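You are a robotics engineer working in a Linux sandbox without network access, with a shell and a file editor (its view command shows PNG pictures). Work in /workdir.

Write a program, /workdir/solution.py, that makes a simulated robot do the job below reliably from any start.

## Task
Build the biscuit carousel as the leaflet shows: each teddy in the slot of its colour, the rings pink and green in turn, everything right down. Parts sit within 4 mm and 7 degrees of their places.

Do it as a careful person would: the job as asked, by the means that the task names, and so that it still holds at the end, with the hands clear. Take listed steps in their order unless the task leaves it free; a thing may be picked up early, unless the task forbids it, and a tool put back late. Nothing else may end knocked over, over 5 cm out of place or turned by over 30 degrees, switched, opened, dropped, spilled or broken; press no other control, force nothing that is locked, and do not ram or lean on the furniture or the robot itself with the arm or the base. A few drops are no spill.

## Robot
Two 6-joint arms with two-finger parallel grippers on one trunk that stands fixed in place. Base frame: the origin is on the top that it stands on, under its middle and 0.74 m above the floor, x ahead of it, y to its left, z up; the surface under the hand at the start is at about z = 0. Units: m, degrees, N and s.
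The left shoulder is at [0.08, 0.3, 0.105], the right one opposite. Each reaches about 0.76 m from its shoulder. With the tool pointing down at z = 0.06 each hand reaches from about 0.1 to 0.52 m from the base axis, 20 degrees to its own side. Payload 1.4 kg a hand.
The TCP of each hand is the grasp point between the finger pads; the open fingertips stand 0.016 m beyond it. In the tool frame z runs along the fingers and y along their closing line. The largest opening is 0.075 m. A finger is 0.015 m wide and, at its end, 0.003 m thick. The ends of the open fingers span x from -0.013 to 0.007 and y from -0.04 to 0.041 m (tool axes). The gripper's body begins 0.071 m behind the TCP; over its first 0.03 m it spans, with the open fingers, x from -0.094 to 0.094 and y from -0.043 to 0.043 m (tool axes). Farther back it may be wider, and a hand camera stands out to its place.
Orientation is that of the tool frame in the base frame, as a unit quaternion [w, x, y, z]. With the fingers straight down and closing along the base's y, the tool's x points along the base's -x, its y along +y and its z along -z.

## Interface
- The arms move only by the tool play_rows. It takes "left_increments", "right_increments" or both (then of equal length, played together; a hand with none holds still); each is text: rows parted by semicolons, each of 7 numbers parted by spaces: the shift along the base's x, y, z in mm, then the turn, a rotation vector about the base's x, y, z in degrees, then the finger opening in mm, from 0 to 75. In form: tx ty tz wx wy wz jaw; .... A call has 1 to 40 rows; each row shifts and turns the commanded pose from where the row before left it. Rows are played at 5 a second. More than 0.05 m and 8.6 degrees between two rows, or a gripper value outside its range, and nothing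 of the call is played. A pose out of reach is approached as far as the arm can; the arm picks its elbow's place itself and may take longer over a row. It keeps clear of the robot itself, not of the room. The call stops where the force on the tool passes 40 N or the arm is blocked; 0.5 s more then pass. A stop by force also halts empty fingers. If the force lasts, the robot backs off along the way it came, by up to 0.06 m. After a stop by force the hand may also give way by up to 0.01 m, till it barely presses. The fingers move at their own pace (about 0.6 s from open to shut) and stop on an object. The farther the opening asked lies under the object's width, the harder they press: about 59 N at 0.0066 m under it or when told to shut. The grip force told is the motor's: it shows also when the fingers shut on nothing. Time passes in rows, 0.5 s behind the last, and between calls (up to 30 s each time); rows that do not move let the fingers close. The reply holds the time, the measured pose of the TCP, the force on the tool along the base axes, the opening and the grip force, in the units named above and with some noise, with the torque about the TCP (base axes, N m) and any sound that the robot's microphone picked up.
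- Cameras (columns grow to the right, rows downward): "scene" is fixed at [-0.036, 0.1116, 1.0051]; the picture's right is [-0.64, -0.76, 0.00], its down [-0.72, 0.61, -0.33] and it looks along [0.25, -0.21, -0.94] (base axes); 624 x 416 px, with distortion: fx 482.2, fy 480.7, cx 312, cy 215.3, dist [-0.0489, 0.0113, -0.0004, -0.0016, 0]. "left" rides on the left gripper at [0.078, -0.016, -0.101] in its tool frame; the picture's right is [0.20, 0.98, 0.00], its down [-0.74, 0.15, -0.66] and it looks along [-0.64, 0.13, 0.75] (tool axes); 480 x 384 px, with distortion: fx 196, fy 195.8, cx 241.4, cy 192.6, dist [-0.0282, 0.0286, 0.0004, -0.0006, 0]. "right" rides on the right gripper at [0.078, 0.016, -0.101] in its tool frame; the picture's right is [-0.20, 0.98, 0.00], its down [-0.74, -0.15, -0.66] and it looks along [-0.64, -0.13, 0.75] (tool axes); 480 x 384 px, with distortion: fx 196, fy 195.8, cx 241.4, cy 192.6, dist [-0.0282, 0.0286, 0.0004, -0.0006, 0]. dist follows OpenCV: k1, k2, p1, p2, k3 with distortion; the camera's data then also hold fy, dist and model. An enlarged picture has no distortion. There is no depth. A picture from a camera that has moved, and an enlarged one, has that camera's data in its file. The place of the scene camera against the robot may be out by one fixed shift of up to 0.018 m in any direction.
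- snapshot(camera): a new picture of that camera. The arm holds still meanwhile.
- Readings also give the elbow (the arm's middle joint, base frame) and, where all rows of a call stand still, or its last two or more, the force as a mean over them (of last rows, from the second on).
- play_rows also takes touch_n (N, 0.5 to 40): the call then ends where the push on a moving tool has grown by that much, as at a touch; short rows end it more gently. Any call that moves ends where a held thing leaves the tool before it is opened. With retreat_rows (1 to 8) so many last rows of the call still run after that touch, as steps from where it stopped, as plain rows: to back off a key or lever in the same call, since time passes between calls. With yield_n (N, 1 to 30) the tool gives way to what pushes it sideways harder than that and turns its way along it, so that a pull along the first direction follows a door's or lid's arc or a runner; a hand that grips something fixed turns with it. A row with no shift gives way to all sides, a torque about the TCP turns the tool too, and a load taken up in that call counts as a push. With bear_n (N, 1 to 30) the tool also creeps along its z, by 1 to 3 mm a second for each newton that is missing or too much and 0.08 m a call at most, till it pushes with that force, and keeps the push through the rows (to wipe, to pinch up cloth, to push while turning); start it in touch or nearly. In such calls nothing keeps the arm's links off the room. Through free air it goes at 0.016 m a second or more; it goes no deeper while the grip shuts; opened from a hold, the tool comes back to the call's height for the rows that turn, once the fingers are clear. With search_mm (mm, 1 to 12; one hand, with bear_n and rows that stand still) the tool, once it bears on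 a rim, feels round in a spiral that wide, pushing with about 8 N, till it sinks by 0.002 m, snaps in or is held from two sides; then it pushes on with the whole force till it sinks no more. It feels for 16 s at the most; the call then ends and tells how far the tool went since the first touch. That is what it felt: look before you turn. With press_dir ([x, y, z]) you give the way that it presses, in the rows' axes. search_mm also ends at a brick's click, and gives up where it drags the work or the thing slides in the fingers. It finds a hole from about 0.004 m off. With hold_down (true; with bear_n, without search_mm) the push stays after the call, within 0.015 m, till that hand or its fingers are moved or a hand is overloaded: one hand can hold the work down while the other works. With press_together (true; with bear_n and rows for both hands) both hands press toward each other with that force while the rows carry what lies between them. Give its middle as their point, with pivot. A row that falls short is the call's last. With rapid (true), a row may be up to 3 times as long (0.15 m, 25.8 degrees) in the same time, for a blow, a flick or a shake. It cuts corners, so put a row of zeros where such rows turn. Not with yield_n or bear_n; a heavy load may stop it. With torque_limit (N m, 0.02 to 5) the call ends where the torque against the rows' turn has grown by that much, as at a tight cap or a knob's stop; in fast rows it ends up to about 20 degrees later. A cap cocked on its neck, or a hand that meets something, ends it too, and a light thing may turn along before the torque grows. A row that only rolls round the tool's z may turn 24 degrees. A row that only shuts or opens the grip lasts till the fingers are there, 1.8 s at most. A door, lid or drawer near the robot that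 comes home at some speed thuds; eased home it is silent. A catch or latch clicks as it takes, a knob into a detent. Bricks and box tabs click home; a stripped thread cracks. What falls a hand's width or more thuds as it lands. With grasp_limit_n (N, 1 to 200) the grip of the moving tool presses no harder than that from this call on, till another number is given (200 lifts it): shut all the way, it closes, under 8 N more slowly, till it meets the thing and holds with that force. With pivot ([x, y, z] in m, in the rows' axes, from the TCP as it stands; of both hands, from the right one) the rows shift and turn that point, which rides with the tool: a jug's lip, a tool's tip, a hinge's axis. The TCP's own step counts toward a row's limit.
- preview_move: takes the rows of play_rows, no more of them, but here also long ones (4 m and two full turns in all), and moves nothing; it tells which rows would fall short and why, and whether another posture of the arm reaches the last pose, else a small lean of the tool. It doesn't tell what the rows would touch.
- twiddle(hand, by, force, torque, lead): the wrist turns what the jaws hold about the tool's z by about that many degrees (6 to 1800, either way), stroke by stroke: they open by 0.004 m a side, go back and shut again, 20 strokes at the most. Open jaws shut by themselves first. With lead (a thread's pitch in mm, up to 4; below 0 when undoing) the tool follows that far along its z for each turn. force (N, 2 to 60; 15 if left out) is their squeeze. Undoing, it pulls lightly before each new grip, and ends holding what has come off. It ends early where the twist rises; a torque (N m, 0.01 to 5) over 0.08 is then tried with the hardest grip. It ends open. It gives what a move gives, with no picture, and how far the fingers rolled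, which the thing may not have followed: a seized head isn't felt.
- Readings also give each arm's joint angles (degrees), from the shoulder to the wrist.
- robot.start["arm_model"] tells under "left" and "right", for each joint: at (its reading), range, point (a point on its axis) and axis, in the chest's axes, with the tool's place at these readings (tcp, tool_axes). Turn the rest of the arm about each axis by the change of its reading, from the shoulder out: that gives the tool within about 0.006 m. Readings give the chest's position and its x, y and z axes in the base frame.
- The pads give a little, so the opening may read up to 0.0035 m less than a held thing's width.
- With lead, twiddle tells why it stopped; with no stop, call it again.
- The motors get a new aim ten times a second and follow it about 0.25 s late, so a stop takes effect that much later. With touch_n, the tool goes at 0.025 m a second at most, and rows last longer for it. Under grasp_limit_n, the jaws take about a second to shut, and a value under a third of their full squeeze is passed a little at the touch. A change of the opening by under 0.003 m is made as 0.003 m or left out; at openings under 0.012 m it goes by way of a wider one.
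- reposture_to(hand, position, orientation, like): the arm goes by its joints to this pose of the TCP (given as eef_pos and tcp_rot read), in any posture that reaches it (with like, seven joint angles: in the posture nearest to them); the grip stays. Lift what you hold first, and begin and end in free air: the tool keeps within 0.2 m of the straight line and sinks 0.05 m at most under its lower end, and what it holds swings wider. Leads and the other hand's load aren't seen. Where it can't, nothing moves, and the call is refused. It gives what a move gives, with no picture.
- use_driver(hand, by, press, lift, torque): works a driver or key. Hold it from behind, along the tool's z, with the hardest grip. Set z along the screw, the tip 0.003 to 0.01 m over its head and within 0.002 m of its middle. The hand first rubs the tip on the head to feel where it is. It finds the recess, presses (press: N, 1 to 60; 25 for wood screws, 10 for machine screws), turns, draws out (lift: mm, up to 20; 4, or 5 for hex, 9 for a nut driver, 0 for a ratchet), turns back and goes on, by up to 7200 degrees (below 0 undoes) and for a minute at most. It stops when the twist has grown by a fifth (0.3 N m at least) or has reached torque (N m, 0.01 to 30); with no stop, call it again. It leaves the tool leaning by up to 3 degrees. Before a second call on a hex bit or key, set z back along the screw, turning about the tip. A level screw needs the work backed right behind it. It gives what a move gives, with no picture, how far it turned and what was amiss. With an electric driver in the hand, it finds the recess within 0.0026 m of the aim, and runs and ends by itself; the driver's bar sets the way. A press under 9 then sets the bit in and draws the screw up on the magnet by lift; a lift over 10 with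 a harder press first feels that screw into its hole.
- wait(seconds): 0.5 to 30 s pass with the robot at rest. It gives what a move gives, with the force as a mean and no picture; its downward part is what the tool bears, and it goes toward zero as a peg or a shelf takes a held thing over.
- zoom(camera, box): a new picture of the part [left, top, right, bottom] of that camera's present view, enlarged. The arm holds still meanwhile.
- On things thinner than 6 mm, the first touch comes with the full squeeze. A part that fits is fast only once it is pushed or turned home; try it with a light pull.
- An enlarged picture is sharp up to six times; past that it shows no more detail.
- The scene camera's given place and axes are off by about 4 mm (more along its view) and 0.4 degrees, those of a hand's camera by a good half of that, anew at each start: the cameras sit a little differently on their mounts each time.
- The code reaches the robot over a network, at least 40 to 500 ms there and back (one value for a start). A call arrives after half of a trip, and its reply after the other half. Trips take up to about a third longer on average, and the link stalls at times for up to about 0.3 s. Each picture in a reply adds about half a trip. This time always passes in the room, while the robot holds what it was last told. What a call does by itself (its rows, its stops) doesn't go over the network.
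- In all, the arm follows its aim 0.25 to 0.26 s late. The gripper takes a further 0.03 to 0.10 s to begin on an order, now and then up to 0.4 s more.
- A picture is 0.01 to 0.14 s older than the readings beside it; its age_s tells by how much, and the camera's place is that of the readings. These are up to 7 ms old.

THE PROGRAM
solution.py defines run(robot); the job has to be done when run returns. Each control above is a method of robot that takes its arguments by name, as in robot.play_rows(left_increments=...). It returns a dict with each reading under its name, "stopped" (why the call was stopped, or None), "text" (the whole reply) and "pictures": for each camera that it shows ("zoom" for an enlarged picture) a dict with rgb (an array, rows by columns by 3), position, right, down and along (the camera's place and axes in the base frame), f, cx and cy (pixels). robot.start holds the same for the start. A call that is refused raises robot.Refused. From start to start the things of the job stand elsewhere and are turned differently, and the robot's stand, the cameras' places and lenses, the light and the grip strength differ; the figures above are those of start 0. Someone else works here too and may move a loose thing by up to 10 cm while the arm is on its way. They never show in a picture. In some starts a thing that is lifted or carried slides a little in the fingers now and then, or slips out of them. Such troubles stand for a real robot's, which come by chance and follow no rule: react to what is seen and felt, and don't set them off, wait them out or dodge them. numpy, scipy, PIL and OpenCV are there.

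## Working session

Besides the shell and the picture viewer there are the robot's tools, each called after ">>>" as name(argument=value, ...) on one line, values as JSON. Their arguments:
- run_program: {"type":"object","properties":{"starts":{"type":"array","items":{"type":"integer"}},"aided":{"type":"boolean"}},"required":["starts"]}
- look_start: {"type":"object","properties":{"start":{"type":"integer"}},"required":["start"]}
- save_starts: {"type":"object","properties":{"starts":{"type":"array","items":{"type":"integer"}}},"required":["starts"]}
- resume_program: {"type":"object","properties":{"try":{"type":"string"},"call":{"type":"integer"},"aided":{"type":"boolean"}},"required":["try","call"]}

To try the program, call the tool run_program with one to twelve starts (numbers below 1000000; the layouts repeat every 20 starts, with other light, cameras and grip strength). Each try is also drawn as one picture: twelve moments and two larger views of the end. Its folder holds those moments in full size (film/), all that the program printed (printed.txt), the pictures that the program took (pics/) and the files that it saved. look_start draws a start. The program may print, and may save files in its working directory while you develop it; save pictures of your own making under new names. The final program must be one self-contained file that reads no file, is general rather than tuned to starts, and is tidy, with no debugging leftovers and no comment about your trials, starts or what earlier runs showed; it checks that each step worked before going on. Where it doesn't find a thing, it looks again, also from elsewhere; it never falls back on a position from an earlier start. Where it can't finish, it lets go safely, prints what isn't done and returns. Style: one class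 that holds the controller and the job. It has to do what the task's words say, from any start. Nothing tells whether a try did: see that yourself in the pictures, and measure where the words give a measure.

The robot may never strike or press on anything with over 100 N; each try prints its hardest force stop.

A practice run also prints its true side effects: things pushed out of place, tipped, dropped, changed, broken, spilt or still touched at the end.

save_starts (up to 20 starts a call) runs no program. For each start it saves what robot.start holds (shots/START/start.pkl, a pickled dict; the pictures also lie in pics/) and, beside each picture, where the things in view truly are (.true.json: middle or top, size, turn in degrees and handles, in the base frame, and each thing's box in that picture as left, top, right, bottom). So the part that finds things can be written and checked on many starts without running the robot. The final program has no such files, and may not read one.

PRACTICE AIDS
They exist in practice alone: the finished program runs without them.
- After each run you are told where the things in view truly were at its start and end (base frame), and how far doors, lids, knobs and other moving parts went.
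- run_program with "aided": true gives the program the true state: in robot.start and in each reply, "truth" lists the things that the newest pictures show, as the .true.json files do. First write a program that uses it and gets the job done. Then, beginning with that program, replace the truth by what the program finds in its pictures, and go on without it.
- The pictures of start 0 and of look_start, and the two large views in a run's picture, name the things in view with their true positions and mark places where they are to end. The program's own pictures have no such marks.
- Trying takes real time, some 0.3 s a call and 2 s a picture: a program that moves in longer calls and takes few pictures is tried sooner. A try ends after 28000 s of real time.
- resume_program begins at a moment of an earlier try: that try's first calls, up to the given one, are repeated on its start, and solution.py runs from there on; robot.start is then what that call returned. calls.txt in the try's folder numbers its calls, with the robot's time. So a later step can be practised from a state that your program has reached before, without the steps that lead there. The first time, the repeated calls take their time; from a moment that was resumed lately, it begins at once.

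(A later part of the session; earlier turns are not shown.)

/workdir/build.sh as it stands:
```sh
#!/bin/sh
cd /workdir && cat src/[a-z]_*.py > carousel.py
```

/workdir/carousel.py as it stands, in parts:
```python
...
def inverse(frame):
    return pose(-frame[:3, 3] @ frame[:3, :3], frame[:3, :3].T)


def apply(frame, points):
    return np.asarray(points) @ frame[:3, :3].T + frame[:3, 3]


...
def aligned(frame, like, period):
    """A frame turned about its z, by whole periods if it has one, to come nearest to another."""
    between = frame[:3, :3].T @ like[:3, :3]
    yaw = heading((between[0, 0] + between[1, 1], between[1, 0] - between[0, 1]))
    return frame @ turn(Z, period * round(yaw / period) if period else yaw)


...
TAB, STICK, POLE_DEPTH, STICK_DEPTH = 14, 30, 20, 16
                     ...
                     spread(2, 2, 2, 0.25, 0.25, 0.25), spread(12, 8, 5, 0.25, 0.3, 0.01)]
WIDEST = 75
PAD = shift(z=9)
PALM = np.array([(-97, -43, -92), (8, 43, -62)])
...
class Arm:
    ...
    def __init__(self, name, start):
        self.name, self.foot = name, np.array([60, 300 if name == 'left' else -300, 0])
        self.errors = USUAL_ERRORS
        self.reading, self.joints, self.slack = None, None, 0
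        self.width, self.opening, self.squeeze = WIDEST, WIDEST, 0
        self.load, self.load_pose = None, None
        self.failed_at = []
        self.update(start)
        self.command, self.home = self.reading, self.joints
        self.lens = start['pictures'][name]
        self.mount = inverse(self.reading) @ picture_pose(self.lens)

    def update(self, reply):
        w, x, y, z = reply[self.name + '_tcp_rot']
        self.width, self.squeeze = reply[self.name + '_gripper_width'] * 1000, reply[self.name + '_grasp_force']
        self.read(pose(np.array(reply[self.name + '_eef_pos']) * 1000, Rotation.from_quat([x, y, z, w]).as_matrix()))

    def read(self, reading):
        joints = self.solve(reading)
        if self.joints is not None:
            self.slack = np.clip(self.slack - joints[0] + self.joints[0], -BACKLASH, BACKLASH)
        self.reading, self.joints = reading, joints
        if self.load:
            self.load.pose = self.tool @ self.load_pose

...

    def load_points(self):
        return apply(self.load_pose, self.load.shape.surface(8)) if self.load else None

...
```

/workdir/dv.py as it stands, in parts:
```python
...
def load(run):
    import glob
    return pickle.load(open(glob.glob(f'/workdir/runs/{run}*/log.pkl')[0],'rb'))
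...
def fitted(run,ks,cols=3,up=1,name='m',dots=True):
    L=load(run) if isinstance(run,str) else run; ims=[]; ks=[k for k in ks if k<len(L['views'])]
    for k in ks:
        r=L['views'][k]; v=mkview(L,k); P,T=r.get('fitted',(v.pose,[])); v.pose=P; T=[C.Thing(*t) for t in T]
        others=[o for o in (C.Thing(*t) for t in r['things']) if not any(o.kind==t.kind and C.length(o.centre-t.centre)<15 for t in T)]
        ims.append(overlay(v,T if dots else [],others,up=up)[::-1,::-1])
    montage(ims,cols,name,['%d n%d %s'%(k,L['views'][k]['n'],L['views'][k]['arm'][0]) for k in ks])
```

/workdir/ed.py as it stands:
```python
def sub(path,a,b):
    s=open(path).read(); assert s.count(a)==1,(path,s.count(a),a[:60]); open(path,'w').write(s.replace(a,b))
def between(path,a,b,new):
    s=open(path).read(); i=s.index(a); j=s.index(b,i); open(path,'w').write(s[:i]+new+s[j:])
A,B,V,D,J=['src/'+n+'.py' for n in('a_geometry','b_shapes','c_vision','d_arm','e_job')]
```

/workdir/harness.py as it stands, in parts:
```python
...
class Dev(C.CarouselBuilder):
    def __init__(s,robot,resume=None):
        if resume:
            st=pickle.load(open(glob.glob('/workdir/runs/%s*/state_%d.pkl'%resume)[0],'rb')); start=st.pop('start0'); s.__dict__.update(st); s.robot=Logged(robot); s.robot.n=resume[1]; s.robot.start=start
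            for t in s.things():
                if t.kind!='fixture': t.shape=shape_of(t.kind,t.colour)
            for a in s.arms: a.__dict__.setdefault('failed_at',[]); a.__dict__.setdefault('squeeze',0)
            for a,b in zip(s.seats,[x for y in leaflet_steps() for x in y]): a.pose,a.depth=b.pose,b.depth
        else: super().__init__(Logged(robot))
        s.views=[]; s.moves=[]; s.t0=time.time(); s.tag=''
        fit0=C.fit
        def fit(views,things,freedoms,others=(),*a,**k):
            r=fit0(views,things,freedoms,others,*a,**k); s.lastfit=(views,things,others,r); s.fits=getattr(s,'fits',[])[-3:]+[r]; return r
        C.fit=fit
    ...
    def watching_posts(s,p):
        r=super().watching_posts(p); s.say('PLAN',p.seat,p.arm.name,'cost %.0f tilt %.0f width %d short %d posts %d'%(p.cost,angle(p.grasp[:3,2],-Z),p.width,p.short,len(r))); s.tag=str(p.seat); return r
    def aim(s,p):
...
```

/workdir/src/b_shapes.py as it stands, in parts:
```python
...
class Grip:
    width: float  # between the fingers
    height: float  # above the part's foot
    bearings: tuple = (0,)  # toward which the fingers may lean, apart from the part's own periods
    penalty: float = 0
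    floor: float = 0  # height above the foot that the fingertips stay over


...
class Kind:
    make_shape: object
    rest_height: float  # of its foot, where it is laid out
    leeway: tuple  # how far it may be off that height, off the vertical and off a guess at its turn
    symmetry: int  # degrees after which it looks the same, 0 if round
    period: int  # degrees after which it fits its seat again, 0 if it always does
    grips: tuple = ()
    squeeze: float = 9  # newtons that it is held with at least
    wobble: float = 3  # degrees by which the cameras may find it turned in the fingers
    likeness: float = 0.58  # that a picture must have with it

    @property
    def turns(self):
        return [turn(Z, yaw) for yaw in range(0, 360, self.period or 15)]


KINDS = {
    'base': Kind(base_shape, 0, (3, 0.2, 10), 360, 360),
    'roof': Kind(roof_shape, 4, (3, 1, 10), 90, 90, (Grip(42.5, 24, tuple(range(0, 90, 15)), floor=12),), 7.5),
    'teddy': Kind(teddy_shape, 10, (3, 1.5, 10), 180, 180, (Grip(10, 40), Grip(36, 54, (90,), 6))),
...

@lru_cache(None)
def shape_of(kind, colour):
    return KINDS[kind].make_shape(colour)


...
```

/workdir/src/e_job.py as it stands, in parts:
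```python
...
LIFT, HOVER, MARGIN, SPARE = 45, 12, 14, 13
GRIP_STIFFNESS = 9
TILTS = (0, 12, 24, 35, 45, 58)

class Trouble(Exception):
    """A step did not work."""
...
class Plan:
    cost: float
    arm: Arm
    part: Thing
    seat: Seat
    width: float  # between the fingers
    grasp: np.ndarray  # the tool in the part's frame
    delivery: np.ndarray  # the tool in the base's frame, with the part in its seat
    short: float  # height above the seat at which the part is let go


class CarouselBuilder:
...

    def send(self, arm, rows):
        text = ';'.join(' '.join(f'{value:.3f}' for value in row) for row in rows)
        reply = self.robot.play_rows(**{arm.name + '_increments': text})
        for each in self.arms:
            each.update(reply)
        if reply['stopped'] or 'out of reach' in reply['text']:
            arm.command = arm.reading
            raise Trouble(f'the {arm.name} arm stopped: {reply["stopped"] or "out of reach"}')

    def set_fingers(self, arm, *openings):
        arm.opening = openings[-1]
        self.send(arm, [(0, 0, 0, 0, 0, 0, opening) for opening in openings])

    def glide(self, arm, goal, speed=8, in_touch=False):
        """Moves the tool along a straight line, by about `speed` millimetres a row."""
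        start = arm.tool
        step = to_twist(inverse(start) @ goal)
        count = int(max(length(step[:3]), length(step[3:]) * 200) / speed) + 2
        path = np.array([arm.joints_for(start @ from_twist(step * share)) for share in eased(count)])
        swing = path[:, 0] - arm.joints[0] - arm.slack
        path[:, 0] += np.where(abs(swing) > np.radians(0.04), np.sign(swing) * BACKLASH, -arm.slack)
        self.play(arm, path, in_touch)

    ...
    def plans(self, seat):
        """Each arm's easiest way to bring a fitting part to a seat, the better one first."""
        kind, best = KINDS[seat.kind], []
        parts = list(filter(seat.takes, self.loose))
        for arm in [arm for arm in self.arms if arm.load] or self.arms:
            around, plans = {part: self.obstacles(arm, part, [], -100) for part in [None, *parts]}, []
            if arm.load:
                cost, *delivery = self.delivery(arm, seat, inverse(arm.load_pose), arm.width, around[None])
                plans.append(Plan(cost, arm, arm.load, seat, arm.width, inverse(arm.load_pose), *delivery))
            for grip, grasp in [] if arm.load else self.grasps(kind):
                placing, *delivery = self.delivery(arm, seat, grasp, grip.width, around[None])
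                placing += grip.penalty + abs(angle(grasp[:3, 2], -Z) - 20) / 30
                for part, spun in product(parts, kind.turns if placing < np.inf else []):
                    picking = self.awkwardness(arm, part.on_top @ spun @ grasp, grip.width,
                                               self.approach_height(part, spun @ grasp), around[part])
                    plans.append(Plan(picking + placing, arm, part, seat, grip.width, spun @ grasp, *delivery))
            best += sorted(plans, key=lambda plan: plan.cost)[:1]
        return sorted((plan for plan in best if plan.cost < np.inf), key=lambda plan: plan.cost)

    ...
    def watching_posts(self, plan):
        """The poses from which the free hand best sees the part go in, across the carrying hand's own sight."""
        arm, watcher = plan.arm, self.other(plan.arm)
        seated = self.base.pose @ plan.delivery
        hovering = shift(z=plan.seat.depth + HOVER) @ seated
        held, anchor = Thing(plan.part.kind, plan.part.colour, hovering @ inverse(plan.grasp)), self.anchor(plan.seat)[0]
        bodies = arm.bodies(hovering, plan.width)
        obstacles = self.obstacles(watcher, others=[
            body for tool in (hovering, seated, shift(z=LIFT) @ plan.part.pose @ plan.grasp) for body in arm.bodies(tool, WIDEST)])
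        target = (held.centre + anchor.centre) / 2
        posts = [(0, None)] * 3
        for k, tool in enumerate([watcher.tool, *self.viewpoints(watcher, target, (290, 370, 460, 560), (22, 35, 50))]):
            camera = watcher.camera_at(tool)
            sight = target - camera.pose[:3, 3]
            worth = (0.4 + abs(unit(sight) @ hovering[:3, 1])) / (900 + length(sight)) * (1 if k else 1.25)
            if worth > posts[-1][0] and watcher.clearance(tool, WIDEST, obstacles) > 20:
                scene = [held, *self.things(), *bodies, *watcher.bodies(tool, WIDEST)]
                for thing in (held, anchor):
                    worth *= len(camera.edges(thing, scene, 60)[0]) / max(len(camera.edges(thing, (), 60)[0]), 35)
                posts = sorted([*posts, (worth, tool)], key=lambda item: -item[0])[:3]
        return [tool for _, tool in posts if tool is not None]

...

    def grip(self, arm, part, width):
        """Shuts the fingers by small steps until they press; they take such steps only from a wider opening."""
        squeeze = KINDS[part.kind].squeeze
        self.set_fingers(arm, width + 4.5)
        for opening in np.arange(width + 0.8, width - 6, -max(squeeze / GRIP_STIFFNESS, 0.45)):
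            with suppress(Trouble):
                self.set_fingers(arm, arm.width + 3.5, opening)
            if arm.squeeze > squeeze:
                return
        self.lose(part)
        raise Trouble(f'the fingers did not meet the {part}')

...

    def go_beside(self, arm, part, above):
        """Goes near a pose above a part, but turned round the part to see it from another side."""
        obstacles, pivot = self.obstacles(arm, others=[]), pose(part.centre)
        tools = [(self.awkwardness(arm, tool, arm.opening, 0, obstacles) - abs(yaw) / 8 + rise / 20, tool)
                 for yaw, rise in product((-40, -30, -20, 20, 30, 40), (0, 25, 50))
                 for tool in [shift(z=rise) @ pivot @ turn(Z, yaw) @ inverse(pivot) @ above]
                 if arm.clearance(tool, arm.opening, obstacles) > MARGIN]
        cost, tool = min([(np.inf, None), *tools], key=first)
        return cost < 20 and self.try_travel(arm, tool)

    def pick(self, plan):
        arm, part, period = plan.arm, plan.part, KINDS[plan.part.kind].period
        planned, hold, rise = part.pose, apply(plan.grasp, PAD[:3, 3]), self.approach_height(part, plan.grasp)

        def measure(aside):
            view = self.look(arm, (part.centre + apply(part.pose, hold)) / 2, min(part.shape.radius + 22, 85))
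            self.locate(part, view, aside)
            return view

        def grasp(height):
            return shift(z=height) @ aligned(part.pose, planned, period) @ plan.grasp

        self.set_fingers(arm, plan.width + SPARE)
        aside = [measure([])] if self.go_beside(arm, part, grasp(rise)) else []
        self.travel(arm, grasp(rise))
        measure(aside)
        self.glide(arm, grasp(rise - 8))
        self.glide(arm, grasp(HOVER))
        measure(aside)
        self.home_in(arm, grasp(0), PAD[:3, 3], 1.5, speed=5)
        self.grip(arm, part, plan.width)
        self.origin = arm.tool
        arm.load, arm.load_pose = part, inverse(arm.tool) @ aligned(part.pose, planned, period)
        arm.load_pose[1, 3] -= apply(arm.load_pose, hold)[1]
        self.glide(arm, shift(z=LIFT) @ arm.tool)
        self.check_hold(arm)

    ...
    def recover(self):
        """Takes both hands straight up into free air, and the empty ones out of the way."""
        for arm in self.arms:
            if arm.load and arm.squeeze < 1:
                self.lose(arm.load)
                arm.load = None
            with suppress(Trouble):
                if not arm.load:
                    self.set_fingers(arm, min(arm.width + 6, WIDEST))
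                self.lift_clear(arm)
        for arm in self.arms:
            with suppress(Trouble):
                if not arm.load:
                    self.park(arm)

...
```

```bash
cd /workdir; export OMP_NUM_THREADS=1 OPENBLAS_NUM_THREADS=1
python3 - <<'E'
from ed import *
between(J,"    def send(self","    def glide(self",'''    def send(self, arm, rows):
        text = ';'.join(' '.join(f'{value:.3f}' for value in row) for row in rows)
        reply = self.robot.play_rows(**{arm.name + '_increments': text}, grasp_limit_n=arm.grasp_limit)
        for each in self.arms:
            each.update(reply)
        if reply['stopped'] or 'out of reach' in reply['text']:
            arm.command = arm.reading
            raise Trouble(f'the {arm.name} arm stopped: {reply["stopped"] or "out of reach"}')

    def set_fingers(self, arm, opening, grasp_limit=NO_LIMIT):
        arm.opening, arm.grasp_limit = opening, grasp_limit
        self.send(arm, [(0, 0, 0, 0, 0, 0, opening)])

''')
between(J,"    def grip(self","    def go_beside",'''    def grip(self, arm, grip):
        """Shuts the fingers gently. Under a force limit they close by 3 mm at a time, which would crush the
        frailest parts; those are felt for by opening 3 mm and closing 4 mm."""
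        if grip.squeeze > FRAIL:
            return self.set_fingers(arm, 0, grip.squeeze)
        self.set_fingers(arm, grip.width + 1.5)
        while arm.squeeze < grip.squeeze and arm.width > grip.width - 4:
            self.set_fingers(arm, arm.width + 2.8)
            self.set_fingers(arm, arm.width - 3.6)

    @staticmethod
    def check_hold(arm):
        if not arm.holds:
            raise Trouble(f'the {arm.load} is not in the fingers')

''')
sub(J,"GRIP_STIFFNESS = 9\n","FRAIL = 6\n")
sub(D,"WIDEST = 75\n","WIDEST, NO_LIMIT = 75, 200\n")
sub(D,"        self.width, self.opening, self.squeeze = WIDEST, WIDEST, 0\n        self.load, self.load_pose = None, None\n",
"        self.width, self.squeeze = WIDEST, 0\n        self.opening, self.grasp_limit = WIDEST, NO_LIMIT\n        self.load, self.load_pose, self.grip = None, None, None\n")
sub(D,"    def load_points(self):","""    @property
    def holds(self):
        return self.squeeze > 0.8 and abs(self.width - self.grip.width) < 4 + self.grip.width / 20

    def load_points(self):""")
sub(B,"""    height: float  # above the part's foot
""","""    height: float  # above the part's foot
    squeeze: float  # in newtons
""")
sub(B,"    squeeze: float = 9  # newtons that it is held with at least\n","")
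between(B,"    'roof': Kind(","}\n\n\n@lru_cache","""    'roof': Kind(roof_shape, 4, (3, 1, 10), 90, 90, (Grip(42.5, 24, 11, tuple(range(0, 90, 15)), floor=12),)),
    'teddy': Kind(teddy_shape, 10, (3, 1.5, 10), 180, 180, (Grip(10, 40, 15), Grip(36, 54, 12, (90,), 6))),
    'ring': Kind(ring_shape, 4, (3, 12, 0.01), 0, 0, (Grip(41, 9.5, 9),)),
    'pole': Kind(pole_shape, 8, (0.1, 0.8, 90), 180, 0, (Grip(9, 92, 15), Grip(9, 76, 15))),
    'heart': Kind(heart_shape, 8, (3, 1.5, 10), 180, 180,
                  (Grip(8.5, STICK + 15, 15), Grip(32, STICK + 20, 9, (90,), 6))),
    'meringue': Kind(meringue_shape, 4, (1.5, 0.5, 0.01), 0, 0, (Grip(22.7, 9, 2.6),), wobble=0.5, likeness=0.67),
""")
s=open(J).read()
s=s.replace("    width: float  # between the fingers\n    grasp:","    grip: Grip\n    grasp:")
s=s.replace("plans.append(Plan(cost, arm, arm.load, seat, arm.width,","plans.append(Plan(cost, arm, arm.load, seat, arm.grip,")
s=s.replace("plans.append(Plan(picking + placing, arm, part, seat, grip.width,","plans.append(Plan(picking + placing, arm, part, seat, grip,")
s=s.replace("self.grip(arm, part, plan.width)","self.grip(arm, plan.grip)").replace("plan.width","plan.grip.width")
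s=s.replace("""        arm.load, arm.load_pose = part, inverse(arm.tool) @ aligned(part.pose, planned, period)
""","""        arm.load, arm.grip, arm.load_pose = part, plan.grip, inverse(arm.tool) @ aligned(part.pose, planned, period)
""")
s=s.replace("""        arm.load_pose[1, 3] -= apply(arm.load_pose, hold)[1]
""","""        arm.load_pose[1, 3] -= apply(arm.load_pose, hold)[1]
        self.check_hold(arm)
""")
s=s.replace("if arm.load and arm.squeeze < 1:","if arm.load and not arm.holds:")
open(J,'w').write(s)
sub('harness.py',"p.width,p.short","p.grip.width,p.short")
sub('harness.py',"a.__dict__.setdefault('squeeze',0)","a.__dict__.setdefault('grasp_limit',200); a.__dict__.setdefault('grip',None)")
E
grep -n "arm.opening" src/e_job.py | cut -c1-170; ./build.sh; python3 - <<'E'
import dv
L=dv.load('031_start8'); dv.fitted(L,[235,236,237,238,239,241,302,303,304,256,257,254],4,dots=True)
E
```

```text
122:            rows += [(*step / cuts, arm.opening)] * cuts
142:        arm.opening, arm.grasp_limit = opening, grasp_limit
162:            return min(arm.clearance(tool, arm.opening, obstacles, load), MARGIN + 0.4 * arm.room_from_itself(tool))
202:        taken = arm.clearance(goal, arm.opening, Obstacles(other.bodies(other.tool, WIDEST))) < MARGIN
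258:            if arm.clearance(tool, arm.opening, self.obstacles(arm, others=[])) > 25 and self.try_travel(arm, tool):
299:                     if arm.clearance(tool, arm.opening, obstacles) > 35]
555:        tools = [(self.awkwardness(arm, tool, arm.opening, 0, obstacles) - abs(yaw) / 8 + rise / 20, tool)
558:                 if arm.clearance(tool, arm.opening, obstacles) > MARGIN]
741:            if (arm.clearance(arm.tool, arm.opening, self.obstacles(arm, others=[], floor=60), arm.load_points()) > 8
```

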